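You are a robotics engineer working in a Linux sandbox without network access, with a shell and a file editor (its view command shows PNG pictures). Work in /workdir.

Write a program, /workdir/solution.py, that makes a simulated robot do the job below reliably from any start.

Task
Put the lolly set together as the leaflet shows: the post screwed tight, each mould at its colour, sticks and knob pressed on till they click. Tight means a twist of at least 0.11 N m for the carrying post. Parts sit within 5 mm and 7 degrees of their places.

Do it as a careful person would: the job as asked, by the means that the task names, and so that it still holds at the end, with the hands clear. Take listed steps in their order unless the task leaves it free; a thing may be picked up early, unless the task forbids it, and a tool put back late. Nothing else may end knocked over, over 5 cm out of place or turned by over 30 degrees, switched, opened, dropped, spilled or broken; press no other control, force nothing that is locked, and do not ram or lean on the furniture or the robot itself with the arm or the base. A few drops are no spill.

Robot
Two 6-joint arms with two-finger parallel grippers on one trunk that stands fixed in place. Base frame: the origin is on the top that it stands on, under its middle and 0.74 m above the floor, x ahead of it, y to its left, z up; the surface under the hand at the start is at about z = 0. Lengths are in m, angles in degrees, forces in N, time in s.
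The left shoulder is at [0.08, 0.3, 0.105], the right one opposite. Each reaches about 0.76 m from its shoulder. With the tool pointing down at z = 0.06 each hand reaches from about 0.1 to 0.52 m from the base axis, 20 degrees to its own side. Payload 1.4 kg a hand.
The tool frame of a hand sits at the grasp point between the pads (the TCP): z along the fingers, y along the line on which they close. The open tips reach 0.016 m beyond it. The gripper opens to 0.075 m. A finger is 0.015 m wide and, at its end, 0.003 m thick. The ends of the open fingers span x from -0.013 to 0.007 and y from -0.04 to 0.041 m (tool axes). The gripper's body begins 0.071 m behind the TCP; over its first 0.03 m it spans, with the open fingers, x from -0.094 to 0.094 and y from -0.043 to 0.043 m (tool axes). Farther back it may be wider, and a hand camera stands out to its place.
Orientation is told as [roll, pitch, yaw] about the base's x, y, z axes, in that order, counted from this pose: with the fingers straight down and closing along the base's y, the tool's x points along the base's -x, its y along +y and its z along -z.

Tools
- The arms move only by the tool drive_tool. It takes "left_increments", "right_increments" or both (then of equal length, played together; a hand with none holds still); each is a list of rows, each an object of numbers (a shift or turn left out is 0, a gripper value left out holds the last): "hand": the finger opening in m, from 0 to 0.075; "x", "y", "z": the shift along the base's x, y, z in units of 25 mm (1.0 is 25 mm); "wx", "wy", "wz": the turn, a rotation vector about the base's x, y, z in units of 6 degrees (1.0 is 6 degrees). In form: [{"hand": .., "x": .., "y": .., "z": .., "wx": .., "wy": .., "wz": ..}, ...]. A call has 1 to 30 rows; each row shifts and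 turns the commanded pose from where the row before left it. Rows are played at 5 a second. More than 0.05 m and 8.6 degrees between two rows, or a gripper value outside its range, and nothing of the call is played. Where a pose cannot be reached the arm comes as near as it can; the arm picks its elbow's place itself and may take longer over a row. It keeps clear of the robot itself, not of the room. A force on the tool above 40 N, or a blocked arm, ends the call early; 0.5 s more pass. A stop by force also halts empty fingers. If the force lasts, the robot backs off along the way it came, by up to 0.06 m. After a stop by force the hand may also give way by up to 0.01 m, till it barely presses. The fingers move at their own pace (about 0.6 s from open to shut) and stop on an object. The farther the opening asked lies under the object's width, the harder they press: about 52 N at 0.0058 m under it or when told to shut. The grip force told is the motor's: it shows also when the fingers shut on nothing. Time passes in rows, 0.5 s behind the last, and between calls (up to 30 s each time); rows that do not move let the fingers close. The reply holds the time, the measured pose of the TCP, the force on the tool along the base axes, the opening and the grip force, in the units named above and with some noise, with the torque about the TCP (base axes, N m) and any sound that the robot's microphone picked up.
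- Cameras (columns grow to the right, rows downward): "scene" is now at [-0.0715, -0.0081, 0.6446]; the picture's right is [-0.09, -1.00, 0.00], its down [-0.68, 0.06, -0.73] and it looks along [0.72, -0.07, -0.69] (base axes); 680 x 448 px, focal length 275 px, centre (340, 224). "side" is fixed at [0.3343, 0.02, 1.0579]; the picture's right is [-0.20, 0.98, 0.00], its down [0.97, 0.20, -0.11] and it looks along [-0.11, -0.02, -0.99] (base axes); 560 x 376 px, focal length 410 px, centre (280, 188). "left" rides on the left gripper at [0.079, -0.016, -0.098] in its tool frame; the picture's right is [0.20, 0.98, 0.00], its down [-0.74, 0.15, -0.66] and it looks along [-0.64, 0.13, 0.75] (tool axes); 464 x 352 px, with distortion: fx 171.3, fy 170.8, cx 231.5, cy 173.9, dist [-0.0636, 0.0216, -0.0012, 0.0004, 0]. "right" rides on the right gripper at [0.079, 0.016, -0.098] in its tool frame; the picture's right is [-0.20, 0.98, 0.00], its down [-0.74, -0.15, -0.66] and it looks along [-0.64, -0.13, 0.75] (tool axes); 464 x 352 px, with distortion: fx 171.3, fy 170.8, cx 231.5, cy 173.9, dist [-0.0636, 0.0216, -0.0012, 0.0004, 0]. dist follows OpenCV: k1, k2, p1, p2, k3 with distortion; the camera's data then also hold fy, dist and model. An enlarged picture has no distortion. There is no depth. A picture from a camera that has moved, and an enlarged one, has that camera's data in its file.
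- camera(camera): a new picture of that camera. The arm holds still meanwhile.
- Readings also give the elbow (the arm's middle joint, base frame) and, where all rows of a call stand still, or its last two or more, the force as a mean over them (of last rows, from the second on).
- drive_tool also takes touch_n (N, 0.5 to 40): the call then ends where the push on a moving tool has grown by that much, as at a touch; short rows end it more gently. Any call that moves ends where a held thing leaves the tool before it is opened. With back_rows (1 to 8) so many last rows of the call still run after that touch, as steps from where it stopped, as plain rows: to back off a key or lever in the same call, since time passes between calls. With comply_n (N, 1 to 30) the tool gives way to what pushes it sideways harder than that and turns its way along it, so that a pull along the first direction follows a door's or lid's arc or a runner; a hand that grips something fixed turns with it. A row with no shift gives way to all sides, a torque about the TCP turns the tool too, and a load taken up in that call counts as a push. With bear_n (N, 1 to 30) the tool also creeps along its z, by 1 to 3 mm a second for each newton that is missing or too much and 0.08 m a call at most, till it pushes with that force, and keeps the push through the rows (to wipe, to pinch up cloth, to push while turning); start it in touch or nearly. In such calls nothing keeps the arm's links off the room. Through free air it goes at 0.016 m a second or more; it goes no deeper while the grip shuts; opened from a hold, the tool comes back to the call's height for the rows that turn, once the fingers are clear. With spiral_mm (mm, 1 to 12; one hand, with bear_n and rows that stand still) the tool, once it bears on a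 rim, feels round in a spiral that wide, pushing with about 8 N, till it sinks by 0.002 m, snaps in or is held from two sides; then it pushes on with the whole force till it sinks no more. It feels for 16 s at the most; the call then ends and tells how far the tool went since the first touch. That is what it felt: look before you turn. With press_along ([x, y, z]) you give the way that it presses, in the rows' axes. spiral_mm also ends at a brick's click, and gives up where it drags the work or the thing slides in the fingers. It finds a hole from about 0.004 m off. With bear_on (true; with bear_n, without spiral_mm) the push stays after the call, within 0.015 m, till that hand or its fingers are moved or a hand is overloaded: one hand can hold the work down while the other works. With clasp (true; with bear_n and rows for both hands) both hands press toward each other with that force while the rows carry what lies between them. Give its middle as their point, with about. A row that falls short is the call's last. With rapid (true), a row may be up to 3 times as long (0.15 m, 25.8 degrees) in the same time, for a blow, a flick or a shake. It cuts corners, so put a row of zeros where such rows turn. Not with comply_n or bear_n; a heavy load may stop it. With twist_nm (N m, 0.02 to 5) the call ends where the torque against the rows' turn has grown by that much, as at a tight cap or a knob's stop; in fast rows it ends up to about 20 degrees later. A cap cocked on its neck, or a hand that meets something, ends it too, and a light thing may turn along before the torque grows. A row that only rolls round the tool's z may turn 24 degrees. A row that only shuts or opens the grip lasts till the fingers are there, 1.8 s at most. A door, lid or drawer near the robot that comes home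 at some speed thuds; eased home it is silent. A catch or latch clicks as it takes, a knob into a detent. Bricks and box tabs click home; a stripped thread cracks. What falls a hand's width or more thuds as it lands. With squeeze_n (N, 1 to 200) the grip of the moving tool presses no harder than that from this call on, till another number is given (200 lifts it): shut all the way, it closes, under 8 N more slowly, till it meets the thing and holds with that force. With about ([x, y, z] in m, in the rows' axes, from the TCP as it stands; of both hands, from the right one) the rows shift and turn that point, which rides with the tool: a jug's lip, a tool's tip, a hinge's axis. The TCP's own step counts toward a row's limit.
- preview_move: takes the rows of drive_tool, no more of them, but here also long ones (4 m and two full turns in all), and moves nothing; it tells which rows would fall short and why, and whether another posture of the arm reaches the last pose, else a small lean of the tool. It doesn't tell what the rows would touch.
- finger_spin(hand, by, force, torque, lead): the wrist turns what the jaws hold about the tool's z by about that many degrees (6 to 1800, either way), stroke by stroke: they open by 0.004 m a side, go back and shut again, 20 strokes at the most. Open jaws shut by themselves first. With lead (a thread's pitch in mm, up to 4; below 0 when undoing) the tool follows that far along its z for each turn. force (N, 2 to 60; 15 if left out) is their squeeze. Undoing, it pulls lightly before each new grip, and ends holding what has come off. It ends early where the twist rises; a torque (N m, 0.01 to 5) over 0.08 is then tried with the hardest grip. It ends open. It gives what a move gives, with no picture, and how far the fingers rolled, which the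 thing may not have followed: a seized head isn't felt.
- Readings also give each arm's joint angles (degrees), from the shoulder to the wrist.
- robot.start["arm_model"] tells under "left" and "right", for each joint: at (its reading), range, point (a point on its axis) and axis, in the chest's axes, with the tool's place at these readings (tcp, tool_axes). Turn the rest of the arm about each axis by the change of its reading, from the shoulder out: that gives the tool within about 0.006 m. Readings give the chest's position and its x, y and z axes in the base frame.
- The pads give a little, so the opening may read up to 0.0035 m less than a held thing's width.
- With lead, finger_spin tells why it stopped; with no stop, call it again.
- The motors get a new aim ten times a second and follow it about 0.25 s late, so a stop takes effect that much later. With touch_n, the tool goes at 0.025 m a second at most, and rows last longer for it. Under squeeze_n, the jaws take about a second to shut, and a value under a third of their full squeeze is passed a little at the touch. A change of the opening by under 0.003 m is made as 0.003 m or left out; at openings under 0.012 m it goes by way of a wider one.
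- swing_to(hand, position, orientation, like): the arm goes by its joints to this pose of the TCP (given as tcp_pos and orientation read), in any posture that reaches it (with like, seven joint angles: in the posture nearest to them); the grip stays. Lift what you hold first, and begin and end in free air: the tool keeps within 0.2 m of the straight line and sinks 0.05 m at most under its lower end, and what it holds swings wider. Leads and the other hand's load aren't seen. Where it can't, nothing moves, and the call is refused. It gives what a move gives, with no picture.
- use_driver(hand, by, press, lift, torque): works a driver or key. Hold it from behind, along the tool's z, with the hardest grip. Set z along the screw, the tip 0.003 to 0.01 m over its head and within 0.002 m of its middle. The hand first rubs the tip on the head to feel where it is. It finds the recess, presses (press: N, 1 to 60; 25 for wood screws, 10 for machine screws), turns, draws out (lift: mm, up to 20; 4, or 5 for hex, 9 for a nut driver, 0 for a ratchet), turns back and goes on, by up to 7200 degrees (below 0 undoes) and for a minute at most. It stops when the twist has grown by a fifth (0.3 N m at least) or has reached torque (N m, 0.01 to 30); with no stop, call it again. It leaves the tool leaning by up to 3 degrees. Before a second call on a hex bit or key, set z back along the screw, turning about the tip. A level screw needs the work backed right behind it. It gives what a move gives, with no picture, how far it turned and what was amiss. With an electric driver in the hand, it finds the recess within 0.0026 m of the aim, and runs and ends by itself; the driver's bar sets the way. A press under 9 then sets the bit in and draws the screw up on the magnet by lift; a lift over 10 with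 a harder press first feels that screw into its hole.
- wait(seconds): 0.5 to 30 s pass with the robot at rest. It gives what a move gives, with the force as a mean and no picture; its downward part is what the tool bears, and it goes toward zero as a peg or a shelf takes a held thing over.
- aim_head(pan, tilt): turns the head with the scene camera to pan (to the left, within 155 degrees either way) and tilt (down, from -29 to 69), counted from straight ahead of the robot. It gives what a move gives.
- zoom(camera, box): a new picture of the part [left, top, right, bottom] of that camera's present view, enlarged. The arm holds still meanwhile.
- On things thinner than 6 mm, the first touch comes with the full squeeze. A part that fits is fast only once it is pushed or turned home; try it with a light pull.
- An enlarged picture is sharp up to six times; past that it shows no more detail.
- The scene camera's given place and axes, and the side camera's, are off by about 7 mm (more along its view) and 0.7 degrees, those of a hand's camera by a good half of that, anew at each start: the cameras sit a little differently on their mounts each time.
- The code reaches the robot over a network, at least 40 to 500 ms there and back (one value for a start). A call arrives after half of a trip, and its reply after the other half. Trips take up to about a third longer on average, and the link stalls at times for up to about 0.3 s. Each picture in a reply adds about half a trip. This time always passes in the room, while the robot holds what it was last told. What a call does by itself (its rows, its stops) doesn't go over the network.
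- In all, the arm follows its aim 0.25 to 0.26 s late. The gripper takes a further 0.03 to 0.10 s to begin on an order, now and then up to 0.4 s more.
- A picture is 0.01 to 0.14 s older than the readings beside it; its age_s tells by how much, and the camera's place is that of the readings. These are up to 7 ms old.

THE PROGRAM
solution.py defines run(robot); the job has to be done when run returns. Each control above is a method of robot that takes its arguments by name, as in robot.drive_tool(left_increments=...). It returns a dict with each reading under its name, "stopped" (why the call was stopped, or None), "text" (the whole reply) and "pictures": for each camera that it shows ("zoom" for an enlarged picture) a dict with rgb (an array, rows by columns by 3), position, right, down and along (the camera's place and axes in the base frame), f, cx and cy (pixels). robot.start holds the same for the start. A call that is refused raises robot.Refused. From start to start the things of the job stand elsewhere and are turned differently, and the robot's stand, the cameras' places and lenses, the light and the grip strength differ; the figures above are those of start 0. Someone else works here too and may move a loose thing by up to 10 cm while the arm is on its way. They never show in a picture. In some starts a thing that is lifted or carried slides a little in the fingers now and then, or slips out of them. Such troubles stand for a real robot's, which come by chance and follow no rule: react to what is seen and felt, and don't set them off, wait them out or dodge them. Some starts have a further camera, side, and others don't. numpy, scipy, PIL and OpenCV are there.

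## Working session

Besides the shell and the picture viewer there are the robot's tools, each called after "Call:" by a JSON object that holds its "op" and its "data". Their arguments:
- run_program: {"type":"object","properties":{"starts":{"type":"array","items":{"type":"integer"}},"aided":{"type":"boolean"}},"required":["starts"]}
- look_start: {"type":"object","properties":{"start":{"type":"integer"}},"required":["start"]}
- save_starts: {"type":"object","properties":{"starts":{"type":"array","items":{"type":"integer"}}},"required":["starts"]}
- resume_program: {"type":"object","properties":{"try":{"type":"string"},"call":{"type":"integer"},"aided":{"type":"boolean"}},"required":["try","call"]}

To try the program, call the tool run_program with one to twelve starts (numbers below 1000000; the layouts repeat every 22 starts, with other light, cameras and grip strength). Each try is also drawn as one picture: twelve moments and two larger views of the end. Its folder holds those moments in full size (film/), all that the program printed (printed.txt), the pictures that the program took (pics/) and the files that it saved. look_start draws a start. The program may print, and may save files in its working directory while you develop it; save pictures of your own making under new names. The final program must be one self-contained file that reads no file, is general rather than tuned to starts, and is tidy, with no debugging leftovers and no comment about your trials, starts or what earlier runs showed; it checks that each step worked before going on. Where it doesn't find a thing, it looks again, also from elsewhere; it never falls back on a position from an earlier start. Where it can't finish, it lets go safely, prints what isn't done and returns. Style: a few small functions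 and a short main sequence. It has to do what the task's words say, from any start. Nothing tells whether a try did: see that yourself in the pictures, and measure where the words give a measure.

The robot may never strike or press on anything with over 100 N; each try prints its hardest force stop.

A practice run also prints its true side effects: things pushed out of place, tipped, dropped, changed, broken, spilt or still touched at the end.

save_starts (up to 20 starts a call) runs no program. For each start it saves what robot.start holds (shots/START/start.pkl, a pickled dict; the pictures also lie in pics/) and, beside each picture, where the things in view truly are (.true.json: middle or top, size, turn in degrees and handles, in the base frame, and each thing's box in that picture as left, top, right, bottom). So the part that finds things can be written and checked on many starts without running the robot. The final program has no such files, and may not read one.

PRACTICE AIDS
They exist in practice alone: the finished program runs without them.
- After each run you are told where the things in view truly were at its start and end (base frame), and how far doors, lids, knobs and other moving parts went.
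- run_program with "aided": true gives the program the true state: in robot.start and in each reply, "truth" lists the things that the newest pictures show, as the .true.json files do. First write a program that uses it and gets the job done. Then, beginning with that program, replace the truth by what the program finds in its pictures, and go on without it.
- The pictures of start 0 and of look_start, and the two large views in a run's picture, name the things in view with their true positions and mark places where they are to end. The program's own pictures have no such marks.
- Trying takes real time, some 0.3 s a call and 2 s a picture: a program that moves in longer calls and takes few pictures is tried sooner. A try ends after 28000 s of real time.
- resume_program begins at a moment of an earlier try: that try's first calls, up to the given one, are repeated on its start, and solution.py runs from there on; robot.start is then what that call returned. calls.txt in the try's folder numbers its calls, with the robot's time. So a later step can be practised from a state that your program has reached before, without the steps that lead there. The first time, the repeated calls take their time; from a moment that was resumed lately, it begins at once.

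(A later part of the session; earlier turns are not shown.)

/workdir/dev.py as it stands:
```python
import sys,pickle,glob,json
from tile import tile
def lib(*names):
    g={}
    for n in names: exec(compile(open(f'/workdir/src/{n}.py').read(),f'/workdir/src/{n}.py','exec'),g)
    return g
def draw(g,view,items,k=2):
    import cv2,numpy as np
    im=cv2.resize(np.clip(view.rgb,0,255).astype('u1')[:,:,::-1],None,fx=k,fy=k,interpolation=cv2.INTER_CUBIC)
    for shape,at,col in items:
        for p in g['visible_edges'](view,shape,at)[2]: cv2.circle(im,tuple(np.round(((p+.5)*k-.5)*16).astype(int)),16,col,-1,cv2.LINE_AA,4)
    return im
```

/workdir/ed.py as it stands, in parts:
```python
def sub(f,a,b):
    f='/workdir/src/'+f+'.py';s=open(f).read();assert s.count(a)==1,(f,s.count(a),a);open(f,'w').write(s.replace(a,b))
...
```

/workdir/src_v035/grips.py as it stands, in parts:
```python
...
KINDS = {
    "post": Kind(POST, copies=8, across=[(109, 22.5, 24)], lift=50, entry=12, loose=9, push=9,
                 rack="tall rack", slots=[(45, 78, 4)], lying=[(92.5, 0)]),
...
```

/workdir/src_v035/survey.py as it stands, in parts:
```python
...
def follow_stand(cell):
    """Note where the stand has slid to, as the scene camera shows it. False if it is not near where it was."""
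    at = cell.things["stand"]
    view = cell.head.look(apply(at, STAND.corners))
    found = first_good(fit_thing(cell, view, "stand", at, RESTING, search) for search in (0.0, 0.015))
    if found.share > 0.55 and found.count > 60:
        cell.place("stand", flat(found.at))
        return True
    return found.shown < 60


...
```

```bash
cd /workdir && cat src/arm.py src/room.py src/calibrate.py; cat build.sh
```

```text
# ---------------------------------------------------------------- an arm, its camera and its errors

PARK = np.array([12, -35, 100, 48, 0, 0], float)
GIVE = np.array([0.74, 0.74, 0.74, 5.9, 6.4, 6.2])  # degrees that each joint yields to a newton metre
ROW_UNITS = np.repeat([0.025, np.radians(6)], 3)
SHAKE = np.array([1.0, 1.2, -1.2, 1.2, 1.0, 1.0])
# What the readings leave out, give or take: the joints' offsets and their flex under gravity, shift and turn of the
# hand's camera, shift and lean of the arm's foot (mm and degrees).
ERRORS = np.r_[0, 0, 0, 0, 0, 0, 0.04, 0.03, 0.3, -1.0, 0, 0, 0, 0, 0, 0, 0, 0, -1.5, 0, -0.6]
ERROR_SPREAD = np.r_[1, 1, 1, 4, 3, 3, 0.04, 0.06, 0.15, 0.3, 4, 4, 6, 0.4, 0.4, 0.4, 12, 10, 4, 0.3, 0.4]


class Trouble(Exception):
    """A step did not work out."""


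def camera_frame(picture):
    return pose(picture["position"], np.array([picture["right"], picture["down"], picture["along"]]).T)


def bent(q, errors):
    """By how many degrees the joints truly differ from their readings q."""
    lean = np.radians(q[1:4].sum() - 180)
    pitch = -1.37 * np.sin(lean)
    elbow = 4.57 * np.cos(np.radians(q[1] + q[2] - 103.8)) + pitch
    shoulder = 7.43 * np.sin(np.radians(q[1])) + elbow
    side = 0.5 * np.cos(lean) * np.sin(np.radians(q[4]))
    return errors[:6] + np.r_[0, errors[6:10] * (shoulder, elbow, pitch, side), 0]


def most_push(tool):
    """The hardest downward push (N) that the soft wrist gives with the tool in this attitude."""
    return min(34.0, 18 / GIVE[3] / (np.hypot(*tool[:2, :3] @ (0.044, 0, 0.24)) + 0.001))


def zoom_box(picture, frame, points, border=0.15):
    """The part of a camera's picture that shows the points."""
    size = np.array(picture["rgb"].shape[1::-1])
    p = apply(inv(frame), points)
    p = p[:, :2] / np.maximum(p[:, 2:], 0.02)
    p *= 1 - 0.05 * ("dist" in picture) * np.minimum((p ** 2).sum(1, keepdims=True), 2)
    p = p * picture["f"] + (picture["cx"], picture["cy"])
    half = size / 2 * np.clip((1 + 2 * border) * (np.ptp(p, axis=0) / size).max(), 1 / 6, 1)
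    middle = np.clip((p.min(0) + p.max(0)) / 2, half, size - half)
    return [int(round(v)) for v in np.r_[middle - half, middle + half]]


class Arm:
    """One arm. Its poses are true ones: the errors of its readings are taken off."""

    def __init__(self, robot, side):
        self.robot, self.side = robot, side
        self.base = shift(0.06, 0.3 if side == "left" else -0.3)
        self.reply, self.lens, self.push = robot.start, robot.start["pictures"][side], 0.0
        self.take_stock()
        self.mount = inv(self.order) @ camera_frame(self.lens)
        self.set_errors(ERRORS)
        self.white, self.calibrated, self.clicked, self.other = 1.0, False, False, None
        self.holds, self.held, self.span, self.snags = None, None, 0.0, 0
        self.park = PARK * (1 if side == "left" else -1, 1, 1, 1, 1, 1)

    def joints(self):
        return inverse(self.base, read_pose(self.reply, self.side))

    def width(self):
        return self.reply[self.side + "_width"]

    def set_errors(self, errors):
        self.errors = errors
        self.camera = self.mount @ pose(errors[10:13] / 1000, rot(np.radians(errors[13:16])))
        self.foot = self.base @ pose(errors[16:19] / 1000, rot(np.radians([errors[19], errors[20], 0])))

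    def frames(self, q=None):
        q = self.joints() if q is None else q
        return link_frames(self.foot, q + bent(q, self.errors))

    def tool(self, q=None):
        return self.frames(q)[-1]

    def eye(self, q=None):
        return self.tool(q) @ self.camera

    def facing(self, spot):
        """The turn about the upright that points from the arm's foot to a spot."""
        x, y = spot - self.base[:2, 3]
        return turn("z", np.degrees(np.arctan2(y, x)))

    def solve(self, tool, least=2.0):
        """The readings at which the tool is truly at this pose; None where it cannot get."""
        true = inverse(self.foot, tool)
        if margin(true) < least:
            return None
        q = true - bent(true - bent(true, self.errors), self.errors)
        return q if margin(q) >= least else None

    def need(self, tool):
        q = self.solve(tool, 0.0)
        if q is None:
            raise Trouble("a pose is out of the %s arm's reach" % self.side)
        return q

    def levers(self, q):
        """How far the tool sinks, in metres a radian, as each joint turns."""
        heights = np.array([forward(self.base, q + step)[2, 3] for step in np.eye(6) * 0.1])
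        return (forward(self.base, q)[2, 3] - heights) / np.radians(0.1)

    def leaning(self, q, push):
        """The pose to order for the soft joints to stay at q while the tool pushes down with so many newtons."""
        return forward(self.base, q + push * self.levers(q) * GIVE if push else q)

    def take_stock(self):
        self.aim = self.joints()
        self.order = self.leaning(self.aim, self.push)

    def drive(self, rows):
        try:
            self.reply = self.robot.drive_tool(**{self.side + "_increments": rows})
            hitch = self.reply["stopped"]
        except self.robot.Refused as refusal:
            hitch = refusal
        self.clicked |= any(word in self.reply.get("heard", "") for word in ("click", "snap"))
        if not hitch and "out of reach" in self.reply["text"]:
            hitch = self.miss(self.tool(self.aim)) > 0.012 and "it fell short"
            self.take_stock()
        if hitch:
            self.push = 0.0
            self.take_stock()
            raise Trouble("the %s arm was held up: %s" % (self.side, hitch))
        if "leant on" in self.reply["text"]:
            self.aim = self.joints()
            raise Trouble("the %s arm has brushed against something" % self.side)

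    def play(self, postures, push=None):
        """Run through joint postures, one a row, while the downward push changes to a new value, or through several."""
        steps, order, stages = [], self.order, np.r_[self.push, self.push if push is None else push]
        pushes = np.interp(np.linspace(0, len(stages) - 1, len(postures) + 1)[1:], range(len(stages)), stages)
        for self.aim, self.push in zip(postures, pushes):
            step = step_between(order, self.leaning(self.aim, self.push))
            parts = int(max(np.linalg.norm(step[:3]) / 0.045, np.linalg.norm(step[3:]) / 0.14)) + 1
            steps += [step / parts] * parts
            order = stepped(order, step)
        for first in range(0, len(steps), 30):
            self.order = functools.reduce(stepped, steps[first:first + 30], self.order)
            self.drive([dict(zip(("x", "y", "z", "wx", "wy", "wz"), (step / ROW_UNITS).tolist()))
                        for step in steps[first:first + 30]])

    def swing(self, goal):
        """Go by the joints to a posture, starting and ending gently."""
        start = self.aim
        far = np.linalg.norm(self.tool(goal)[:3, 3] - self.tool(start)[:3, 3])
        rows = int(max(np.abs(goal - start).max() / 4, far / 0.02)) + 2
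        self.play([start + (goal - start) * (1 - np.cos(np.pi * k / rows)) / 2 for k in range(1, rows + 1)])

    def follow(self, tools, pace=0.005, shake=0.0, push=None):
        """Go straight from pose to pose, so many metres a row. Shaking frees the joints from their friction."""
        line = []
        for start, end in zip([self.tool(self.aim)] + tools, tools):
            step = step_between(start, end)
            rows = int(max(np.linalg.norm(step[:3]), 0.15 * np.linalg.norm(step[3:])) / pace) + 1
            line += [self.need(stepped(start, step * k / rows)) for k in range(1, rows + 1)]
        sizes = np.r_[np.ones(len(line)), np.linspace(0.9, 0.3, 6), 0] * shake if shake else np.zeros(len(line))
        self.play([line[min(k, len(line) - 1)] + SHAKE * size * (-1) ** k for k, size in enumerate(sizes)], push)

    def slide(self, tool, **manner):
        self.follow([tool], **manner)

    def press(self, tool, force):
        """Push straight down at a pose, and ease off in the same call, before the strained arm counts as blocked."""
        q = self.need(tool)
        self.play([q + SHAKE * 0.5 * (-1) ** k for k in range(19)] + [q], [0.7 * force, force, force, 0.7 * force, 7])

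    def above(self, tool):
        return self.tool()[2, 3] - tool[2, 3]

    def miss(self, tool):
        step = step_between(self.tool(), tool)
        return np.linalg.norm(step[:3]) + 0.05 * np.linalg.norm(step[3:])

    def settle(self, tool, within=0.0012):
        """Come to rest at a pose in free air, as closely as the joints' friction lets the arm."""
        goal = self.need(tool)
        for count in range(4):
            self.play([goal + SHAKE * size * (-1) ** k for k, size in enumerate(np.r_[np.linspace(1, 0.2, 10), 0])])
            miss, force = self.miss(tool), np.linalg.norm(self.reply[self.side + "_wrist_force"])
            if miss > 0.012 and count or miss > 0.004 and force > 12:
                raise Trouble("the %s arm does not get where it should" % self.side)
            self.take_stock()
            if miss < within:
                return

    def grip(self, opening):
        opening = float(np.clip(opening, 0, 0.075))
        if abs(opening - self.width()) > 0.003:
            self.drive([{"hand": opening}] + [{}] * 2)

    def snap(self, points, border=0.15):
        """An enlarged picture of the points, and the joint readings at which it was taken."""
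        box_ = zoom_box(self.lens, self.eye(), points, border)
        picture = self.robot.zoom(camera=self.side, box=box_)["pictures"]["zoom"]
        return picture, inverse(self.base, camera_frame(picture) @ inv(self.mount))

    def look(self, points, border=0.15):
        picture, q = self.snap(points, border)
        return View(picture, self.eye(q), self.white)

# ---------------------------------------------------------------- keeping clear of things

FINGER = Shape([[box((-9, 7), (0, 2.5), (16,)), box((-22, 7), (0, 5), (0,))],
                [box((-22, 7), (0, 5), (0,)), box((-42, 8), (0, 14), (-24,)), box((-62, 9), (0, 20), (-40,)),
                 box((-62, 10), (0, 26), (-68,))],
                [box((-62,), (0, 14), (-40, -68)), box((-97,), (0, 14), (-53, -68))]], spacing=4)
PALM = Shape([[box((-97, 10), (-43, 43), (-66, -96))], [box((-94, -70), (-25, 25), (-96, -108))],
              [ring(29, -96, 12) - (44, 0, 0), ring(29, -170, 12) - (44, 0, 0)]], spacing=9)
CAMERA = Shape([[box((68, 108), (-3, 35), (-93, -133))],
                [box((-15,), (-6, 6), (-108, -122)), box((80,), (8, 22), (-106, -120))]], spacing=7)
MOTOR = Shape([[apply(turn("y", 90), ring(30, x, 12)) - UP * WRIST_DROP * 1000 for x in (35, 95)]], spacing=9)
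FOOT = Shape([[ring(55, 0, 16), ring(55, 145, 16)], [box((-36, 36), (-100, 100), (0, 6))]], spacing=7)
POLE = Shape([[ring(58, 0, 16), ring(58, 30, 16), ring(45, 500, 16)]], spacing=12)
LEAFLET = Shape([[box((505, 515), (-400, 400), (0, 330))]], spacing=12)
LINK = Shape([[ring(50 * np.cos(a), 50 * np.sin(a), 10) for a in np.linspace(-1.3, 1.3, 5)]], spacing=12)
MIRROR = np.diag([1.0, -1.0, 1.0, 1.0])


def hand_parts(side, opening):
    """The gripper as shapes with their places in the tool's frame."""
    jaw = shift(y=opening / 2)
    return [(FINGER, jaw), (FINGER, MIRROR @ jaw), (PALM, np.eye(4)), (CAMERA, MIRROR if side == "left" else np.eye(4))]


def hand_points(side, opening):
    return np.vstack([apply(at, shape.skin) for shape, at in hand_parts(side, opening)])


def bones(frames):
    """Points along the middle of upper arm, forearm and wrist, from the frames of their joints."""
    shoulder, elbow, wrist, centre, _ = (frame[:3, 3] for frame in frames)
    k = np.linspace(0, 1, 12)[:, None]
    return np.vstack([shoulder + (elbow - shoulder) * k, elbow + (wrist - elbow) * k, centre])


def arm_bodies(arm, q):
    """An arm in a posture, as shapes with their places."""
    frames = arm.frames(q)
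    return ([(shape, frames[-1] @ at) for shape, at in hand_parts(arm.side, arm.width())]
            + [(LINK, pose(point)) for point in bones(frames)[::2]] + [(MOTOR, frames[2]), (FOOT, arm.foot)])


def elbow_room(q, points):
    """How far points on the tool keep from where the robot would stop them short of its own foot and upper arm."""
    shoulder, _, _, _, tool = link_frames(np.eye(4), q)
    points = apply(tool, points)
    column = np.c_[np.hypot(*points[:, :2].T) - 0.055, points[:, 2] - 0.145]
    plate = np.abs(points) - (0.036, 0.1, 0.006)
    limb = np.abs(apply(inv(shoulder), points) - UP * UPPER_ARM / 2) - UP * UPPER_ARM / 2
    return min(np.linalg.norm(np.maximum(outside, 0), axis=1).min() - least
               for outside, least in ((column, 0.01), (plate, 0.025), (limb, 0.04)))


class Room:
    """All that one arm has to keep clear of while the other is parked."""

    def __init__(self, arm, things, without=()):
        self.arm = arm
        bodies = [(FOOT, arm.foot), (POLE, np.eye(4)), (LEAFLET, np.eye(4))] + arm_bodies(arm.other, arm.other.park)
        bodies += [(SHAPES[name], at) for name, at in things.items() if name not in without]
        self.bodies = [(shape, inv(at)) for shape, at in bodies]
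        boxes = [apply(at, shape.corners) for shape, at in bodies]
        self.lows, self.highs = np.array([b.min(0) for b in boxes]), np.array([b.max(0) for b in boxes])

    def gap(self, points, most, first=0):
        """How near the points come to the table or any body from the first on, up to the most that matters."""
        low, high = points.min(0), points.max(0)
        most = min(most, low[2] + 0.002)
        for k in np.flatnonzero(((self.lows < high + most) & (self.highs > low - most)).all(1)):
            if k >= first and most > 0:
                most = self.bodies[k][0].gap(apply(self.bodies[k][1], points), most)
        return most

    def clearance(self, q, carried, most):
        """The same for the arm in a posture, with points that ride on its tool."""
        frames = self.arm.frames(q)
        points, links = apply(frames[-1], carried), bones(frames)
        most = min(self.gap(points, most), cdist(points[::7], links[:19]).min() - 0.035)
        return min(self.gap(apply(frames[2], MOTOR.skin), most), self.gap(links[6:], most + 0.045, first=1) - 0.045)

    def passable(self, a, b, carried, ends, wanted):
        """Whether the way by the joints from a to b keeps the wanted gap, or nearly that of the end it is close to."""
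        count = int(np.abs(b - a).max() / 1.5) + 2
        for k in np.random.default_rng(0).permutation(count):
            q = a + (b - a) * k / (count - 1)
            least = min([wanted] + [gap - 0.002 + 0.0007 * np.abs(q - end).max() for end, gap in ends])
            if self.clearance(q, carried, wanted) < least:
                return False
        return True

    def branch(self, tree, via, carried, ends, wanted):
        """One of the ways of a tree, led on to a further posture; None if none of the nearest gets there."""
        nearest = sorted(tree, key=lambda way: np.abs(way[-1] - via).max() + 30 * len(way))[:4]
        return next((way + [via] for way in nearest if self.passable(way[-1], via, carried, ends, wanted)), None)

    def route(self, goal, carried, wanted):
        """Postures that lead from the present one to the goal, by way of others tried at random."""
        arm, random = self.arm, np.random.default_rng(0)
        ends = [(q, self.clearance(q, carried, wanted)) for q in (arm.aim, goal)]
        if self.passable(arm.aim, goal, carried, ends, wanted):
            return [goal]
        trees = [[[arm.aim]], [[goal]]]
        for attempt in range(400):
            a, b = (tree[random.integers(len(tree))][-1] for tree in trees)
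            wide = min(1.0, 0.3 + attempt / 40)
            step = wide * random.normal((0, 0, 0.09, 0, 0, 0), (0.06, 0.06, 0.04, 0.3, 0.3, 0.3))
            via = arm.solve(stepped(arm.tool(a + (b - a) * random.choice([0, 0.5, 1])), step))
            if via is None or self.clearance(via, carried, wanted) < wanted:
                continue
            ways = [self.branch(tree, via, carried, ends, wanted) for tree in trees]
            if ways[0] and ways[1]:
                return ways[0][1:] + ways[1][-2::-1]
            for tree, way in zip(trees, ways):
                tree += [way] if way else []
        if wanted < 0.01:
            raise Trouble("there is no free way for the %s arm" % arm.side)
        return self.route(goal, carried, 0.6 * wanted)

    def travel(self, goal, carried, wanted=0.02):
        for q in self.route(goal, carried, wanted):
            self.arm.swing(q)

# ---------------------------------------------------------------- measuring the arms' errors on the stand


def aimed(eye, target, roll, above):
    """A camera frame at the eye that shows the target so many degrees above its middle."""
    ahead = unit(target - eye)
    right = unit(np.cross(ahead, UP))
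    return pose(eye, np.c_[right, np.cross(ahead, right), ahead]) @ turn("z", roll) @ turn("x", -above)


def viewpoints(arm, room, centre, count):
    """Postures, as unlike as may be, from which the hand's camera sees a spot on the table."""
    random, found = np.random.default_rng(1), []
    home = np.degrees(np.arctan2(*(arm.base[:3, 3] - centre)[1::-1]))
    hand = hand_points(arm.side, 0.075)
    for _ in range(6000):
        around, above, far, roll, aside = random.uniform((-90, 20, 0.2, 120, -30), (90, 75, 0.38, 240, 30))
        eye = centre + apply(turn("z", home + around) @ turn("y", -above), (far, 0, 0))
        q = arm.solve(aimed(eye, centre, roll, 22) @ turn("y", aside) @ inv(arm.mount), 8)
        if q is not None and arm.tool(q)[2, 3] > 0.18 and room.clearance(q, hand, 0.06) >= 0.06:
            found.append(q)
            if len(found) == 6 * count:
                break
    if not found:
        return []
    chosen = [min(found, key=lambda q: np.abs(q[4:]).sum())]
    while len(chosen) < count:
        chosen.append(max(found, key=lambda q: np.linalg.norm((chosen - q) * (1.5, 1.5, 1.5, 1, 1, 0.6), axis=1).min()))
    tour = [chosen.pop(0)]
    while chosen:
        tour.append(chosen.pop(int(np.argmin(np.abs(chosen - tour[-1]).max(1)))))
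    return tour


def sight_stand(view, stand, wide):
    """The stand's fit in a view whose camera may be well off."""
    best, wrist = None, view.frame @ shift(y=0.1, z=-0.1)
    for nod, roll in [(0, 0)] + [(n, r) for n in (-5, 0, 5, 10, -10) for r in (0, -5, 5)] * wide:
        guess = wrist @ turn("x", nod) @ turn("z", roll) @ inv(wrist) @ stand
        found = fit([view], STAND, "white", guess, (40, 40, 40, 6, 6, 6), search=0.04 if wide else 0.015, reach=0.012)
        if best is None or found.count > best.count:
            best = found
        if best.share > 0.85:
            break
    return best


def adjust(arm, sights, stand):
    """Set the arm's errors so that all its sights of the stand agree with where that is."""
    top = shift(z=DECK / 1000)

    def misses(errors):
        arm.set_errors(errors)
        rows = [(errors - ERRORS) / ERROR_SPREAD]
        for q, seen in sights:
            miss = step_between(stand @ top, arm.eye(q) @ seen @ top)
            miss = np.r_[miss[:3] * 1000, np.degrees(miss[3:]) * 5] / 0.6
            rows.append(miss / (1 + miss @ miss / 30) ** 0.25)
        return np.concatenate(rows)

    arm.set_errors(least_squares(misses, arm.errors).x)


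def calibrate(cell, arm):
    """Measure an arm's errors from views of the stand, which has to stay where it is meanwhile."""
    sights, stand = [], cell.things["stand"]
    room, hand = cell.room(arm), hand_points(arm.side, 0.075)
    arm.set_errors(ERRORS)
    for posture in viewpoints(arm, room, apply(stand, STAND.centre), 12):
        room.travel(posture, hand, 0.05)
        arm.settle(arm.tool(posture), 0.01)
        picture, q = arm.snap(apply(stand, STAND.corners), 0.1 if len(sights) > 1 else 0.6)
        if not sights:
            arm.white = white_of(picture["rgb"])
        view = View(picture, arm.eye(q), arm.white)
        found = sight_stand(view, stand, len(sights) < 2)
        if found.share > 0.6 and found.count > 150:
            sights.append((q, inv(view.frame) @ found.at))
            adjust(arm, sights, stand)
    room.travel(arm.park, hand, 0.05)
    if len(sights) < 7 or not still_there(cell, cell.head.look(apply(stand, STAND.corners)), "stand"):
        arm.set_errors(ERRORS)
        raise Trouble("the %s hand's camera did not find the stand where it was" % arm.side)
    arm.calibrated = True
#!/bin/bash
# usage: build.sh exp6  -> library + dev kit + experiment
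cd /workdir; cat src/kin.py src/fit.py src/things.py src/arm.py src/room.py src/grips.py src/cell.py src/survey.py src/calibrate.py src/plan.py src/skills.py $(for f in "$@"; do echo src/$f.py; done) > solution.py; python -m py_compile solution.py
```

```bash
cd /workdir && python - <<'E'
from ed import *
sub('grips', 'entry=12, loose=9, push=9', 'entry=12, loose=7, push=9')
sub('survey', 'for search in (0.0, 0.015))\n    if found.share > 0.55 and', 'for search in (0.0, 0.015, 0.03))\n    if found.share > 0.65 and')
E
grep -n "loose=7" src/grips.py; grep -n "0.015, 0.03" -A2 src/survey.py; cat src/devkit.py src/expkit.py; ls runs | tail -30; head -30 src/kin.py
```

```text
54:    "post": Kind(POST, copies=8, across=[(109, 22.5, 24)], lift=50, entry=12, loose=7, push=9,
242:    found = first_good(fit_thing(cell, view, "stand", at, RESTING, search) for search in (0.0, 0.015, 0.03))
243-    if found.share > 0.65 and found.count > 60:
244-        cell.place("stand", flat(found.at))

# ---- dev only
import pickle,time,builtins,os
np.set_printoptions(precision=2,suppress=True,linewidth=220)
_LOG=open('log.txt','w');_T={'t':0,'n':0,'pics':0}
def log(*a): _LOG.write('%6.1f #%d '%(_T['t'],_T['n'])+' '.join(str(x) for x in a)+'\n');_LOG.flush()
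def P(t): return '(%.1f %.1f %.1f y%.1f t%.1f)'%(*t[:3,3]*1000,yaw_of(t),tilt_of(t))
def D(a,b): d=step_between(a,b);return '[%.1f %.1f %.1f | %.1f %.1f %.1f]'%(*d[:3]*1000,*np.degrees(d[3:]))
TRUTH={}
def true_name(n): return {'lolly stand':'stand','carrying post':'post','ball knob':'knob','tall drainer':'tall rack','low drainer':'low rack'}.get(n,n.replace(' lolly',''))
def true_pose(t):
    n=true_name(t['name']);c=pose(t['centre'])@turn('z',t['yaw'])
    if 'stick' in n: return c@turn('x',t['tilt'] if t['tilt']>45 else 0)@shift(z=.0085)
    if n=='knob': return c@shift(z=-.0225)
    return c@shift(z=-t['size'][2]/2)
def note_truth(r):
    for t in r.get('truth') or []:
        if true_name(t['name']) in SHAPES: TRUTH[true_name(t['name'])]=true_pose(t);TRUTH['raw '+true_name(t['name'])]=t
class Spy:
    def __init__(s,robot): s.robot,s.start,s.Refused=robot,robot.start,robot.Refused;note_truth(robot.start)
    def __getattr__(s,k):
        def call(**kw):
            r=getattr(s.robot,k)(**kw);_T['n']+=1;_T['t']=r.get('time',_T['t']);note_truth(r)
            extra={a:b for a,b in r.items() if not a.startswith(('left_','right_','chest','head','left joints','right joints','taken','stop')) and 'times;' not in a and a not in('text','time','pictures','truth','stopped')}
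            if k!='preview_move' and (r.get('stopped') or extra): log('  REPLY',k,r.get('stopped'),extra)
            return r
        return call
def overlay(view,items,k=1):
    im=np.ascontiguousarray(np.clip(view.rgb,0,255).astype('u1')[:,:,::-1])
    if k>1: im=cv2.resize(im,None,fx=k,fy=k,interpolation=cv2.INTER_CUBIC)
    for shape,at,col in items:
        for p in visible_edges(view,shape,at)[2]: cv2.circle(im,tuple(np.round(((p+.5)*k-.5)*16).astype(int)),10,col,-1,cv2.LINE_AA,4)
    return im
def save(tag,im):
    _T['pics']+=1;cv2.imwrite('d%03d_%s.jpg'%(_T['pics'],tag.replace(' ','_')),im,[1,88]);return _T['pics']
def tool_at(p,yaw=0,tilt=0): return pose(p)@turn('z',yaw)@turn('y',-tilt)@DOWN
def st(a): r=a.reply;return 'F%s M%s dq%s w%.1f'%(np.array(r.get(a.side+'_mean force',r[a.side+'_wrist_force'])),np.array(r[a.side+'_moment']),inverse(a.base,a.order)-a.joints(),a.width()*1000)
def raw(n): t=TRUTH['raw '+n];return t['centre'],t['yaw'],t['tilt']
import traceback
_fit_thing=fit_thing;LAST=[]
def fit_thing(cell,view,name,at,slack,search=0.008,pivot=None,trust=0.0):
    f=_fit_thing(cell,view,name,at,slack,search,pivot,trust);LAST.append((view,name,at,slack,search,pivot,f,list(view.blockers)));return f
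def report(tag,rec,keep=False):
    view,name,at,slack,search,pivot,f,bl=rec;view.blockers=bl;shape=SHAPES[name];c=pose(shape.centre);tr=TRUTH.get(name)
    n=save(tag+' '+name,overlay(view,[(shape,at,(255,0,0)),(shape,f.at,(0,0,255))],2 if view.size[0]<500 else 1))
    log('fit',tag,name,'pic',n,'share %.2f n %d/%d'%(f.share,f.count,f.shown),'moved',D(at@c,f.at@c),'vs truth',D(tr@c,f.at@c) if tr is not None else '')
    if keep or f.share<.7: pickle.dump(dict(rgb=view.rgb.astype('f2'),f=view.f,middle=view.middle,frame=view.frame,tag=name,guess=at,at=f.at,truth=tr,slack=slack,pivot=pivot,search=search,
        blockers=[([k for k,v in globals().items() if v is b[0]][0],)+b[1:] for b in bl]),open('v%03d.pkl'%n,'wb'))
_first_good=first_good
def first_good(fits):
    LAST.clear();f=_first_good(fits);report('hand%d'%len(LAST),next(r for r in LAST if r[6] is f));return f
_still=still_there
def still_there(cell,view,name):
    ok=_still(cell,view,name);f=LAST[-1][6]
    if not ok or f.share<.65: report('still=%s'%ok,LAST[-1])
    return ok
_locate=locate
def locate(cell,camera,wide,name):
    LAST.clear();t=time.time();f=_locate(cell,camera,wide,name)
    if f is None: log('LOCATE failed',name,len(LAST),P(TRUTH[name]) if name in TRUTH else '');save('lost '+name,overlay(wide,[]))
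    else: report('locate%s %.1fs'%(''if f.sure() else '?',time.time()-t),next(r for r in LAST if r[6] is f))
    return f
def show(x):
    if isinstance(x,Option): return '%s tilt%.0f w%.0f cost%.1f'%(x.arm.side,tilt_of(x.hold@DOWN),x.grip.width*1000,x.cost)
    if isinstance(x,Arm): return x.side+':'+str(x.holds)
    if isinstance(x,np.ndarray) and x.shape==(4,4): return P(x)
    if isinstance(x,(Cell,dict)): return ''
    if isinstance(x,(list,tuple)): return '['+' '.join(show(v) for v in x[:3])+']'
    if isinstance(x,float): return '%.4f'%x
    return str(x)[:40]
def traced(fn):
    def g(*a,**k):
        log('>',fn.__name__.upper(),*[show(x) for x in a]);t=time.time()
        try: r=fn(*a,**k)
        except Trouble as e:
            if not hasattr(e,'seen'): e.seen=1;log('TROUBLE in',fn.__name__,e)
            raise
        if r is not None: log('<',fn.__name__,show(r),'%.1fs'%(time.time()-t))
        return r
    return g
for _n in 'take let_go lower sink set_down press_home insert screw_tight stroke_range fasten carry_stand free_hand get_bearings fetch deliver best_station best_detour look_around calibrate longest_stroke lay_aside carry_along lift_out'.split(): globals()[_n]=traced(globals()[_n])
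_follow=Arm.follow
def follow(s,tools,**k):
    _follow(s,tools,**k);log('  slid',s.side[0],'z%.0f'%(tools[-1][2,3]*1000),D(tools[-1],s.tool()),st(s),'push %.0f'%s.push)
Arm.follow=follow
_route=Room.route
def route(s,*a):
    t=time.time();w=_route(s,*a);log('  route',s.arm.side[0],len(w),'%.1fs'%(time.time()-t),w[-1].round());return w
Room.route=route
_gb=get_bearings;LIMIT=[6];SURVEY_ONLY=False
def get_bearings(cell):
    LIMIT[0]-=1
    if LIMIT[0]<0: raise KeyboardInterrupt
    if SURVEY_ONLY: survey(cell);raise KeyboardInterrupt
    _gb(cell);log('seated',len(cell.seated),'fast',len(cell.fast),'errors',*[a.errors for a in cell.arms if LIMIT[0]==5])
_run=run
def run(robot):
    t=time.time()
    try: _run(Spy(robot))
    except KeyboardInterrupt: print('too many troubles')
    except Exception: log(traceback.format_exc());print('CRASH',traceback.format_exc()[-300:])
    log('END real %.0fs'%(time.time()-t))
029_start236
029_start238
030_start232
031_start232
032_start232
033_start232
034_start242
034_start243
034_start244
034_start245
034_start246
034_start247
034_start248
034_start249
034_start250
034_start253
034_start254
034_start255
035_start251
035_start252
035_start256
035_start257
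035_start258
035_start259
035_start260
035_start261
035_start262
035_start263
035_start267
035_start277
"""Puts the lolly set together: post, knob, then each row's moulds and their sticks.

Things are found by fitting their outlines to the cameras' pictures, and the errors of the soft arms are measured on the
stand. Each part is fetched, aimed by eye, and screwed or pressed home; after any mishap everything is looked at anew.
The main sequence is at the end of the file.
"""
import collections
import functools
import itertools

import cv2
import numpy as np
from scipy.optimize import least_squares
from scipy.sparse import coo_matrix
from scipy.sparse.csgraph import dijkstra
from scipy.spatial import ConvexHull, cKDTree
from scipy.spatial.distance import cdist
from scipy.spatial.transform import Rotation

# ---------------------------------------------------------------- geometry

UP = np.array([0.0, 0.0, 1.0])


def unit(v):
    v = np.asarray(v, float)
    return v / np.maximum(np.linalg.norm(v, axis=-1, keepdims=True), 1e-12)


def rot(vector):
```

```bash
cd /workdir && head -20 mock.py && ./build.sh main && (time timeout 400 python mock.py 0 2>&1 | tail -8); awk 'length>120' solution.py | wc -l; wc -l solution.py; grep -n "open(\|pickle\|truth\|imwrite\|log(" solution.py; python -m pyflakes solution.py 2>&1 | head
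```

```text
"""Kinematic stand-in for the robot: exercises planning and skills offline (no pictures)."""
from dev import *
from lay import truth,load
import numpy as np,cv2,time,sys,types,copy,traceback
g=lib('kin','fit','things','arm','room','grips','cell','survey','calibrate','plan','skills','main');globals().update(g)
src=open('src/devkit.py').read();exec(src[src.index('def true_name'):src.index('def note_truth')])
def P(t): return '(%.0f %.0f y%.0f t%.0f)'%(*t[:2,3]*1000,yaw_of(t),tilt_of(t))
EDGE=[-.414,-.438,-.438,-.442,-.444,-.498,-.458,-.442,-.448,-.438,-.432,-.496,-.444,-.488,-.442,-.44,-.456,-.436,-.448,-.42,-.45,-.42]
def things_of(s):
    T=_things_of(s)
    if s%22==11: T["red stick"]=true_pose(dict(name="red lolly stick",centre=[.15,-.42,.02],yaw=-111,tilt=108))
    return T
def _things_of(s):
    T={}
    for k in (s,s+22):
        try: T.update({true_name(n):true_pose(t) for n,t in truth(k).items() if true_name(n) in SHAPES})
        except FileNotFoundError: pass
    if 'low rack' not in T:
        L=[n for n in T if 'mould' in n and T[n][2,3]>.003];T['low rack']=rack_guesses({n:T[n] for n in L},'low rack')[0]
    T['counter']=shift(y=EDGE[s%22])
0 cpu 68s sim 2015s calls 725 pp:r35 pp:l25 kk:r35 |(220 -30 y32 t0) kk:l40 kk:l30 ym:l45 om:l50 rm:l20 |(230 50 y152 t0) kk:r35 kk:l30 ys:r100 via(148 -120 y90 t108) ys:r70 ys:r20 os:r55 rs:r20 |(270 -30 y-148 t0) kk:l40 pm:l35 bm:l50 gm:l35 |(330 -20 y-43 t0) kk:l40 ps:r20 bs:l75 bs:r45 gs:r20 
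   The lolly set is put together.
0
2105 solution.py
python3.13: No module named pyflakes
real	1m11.292s
user	1m9.210s
sys	0m1.558s
```

```bash
cd /workdir && cp -r src src_v036 && cp solution.py final_v036.txt
```

```text
(no output)
```

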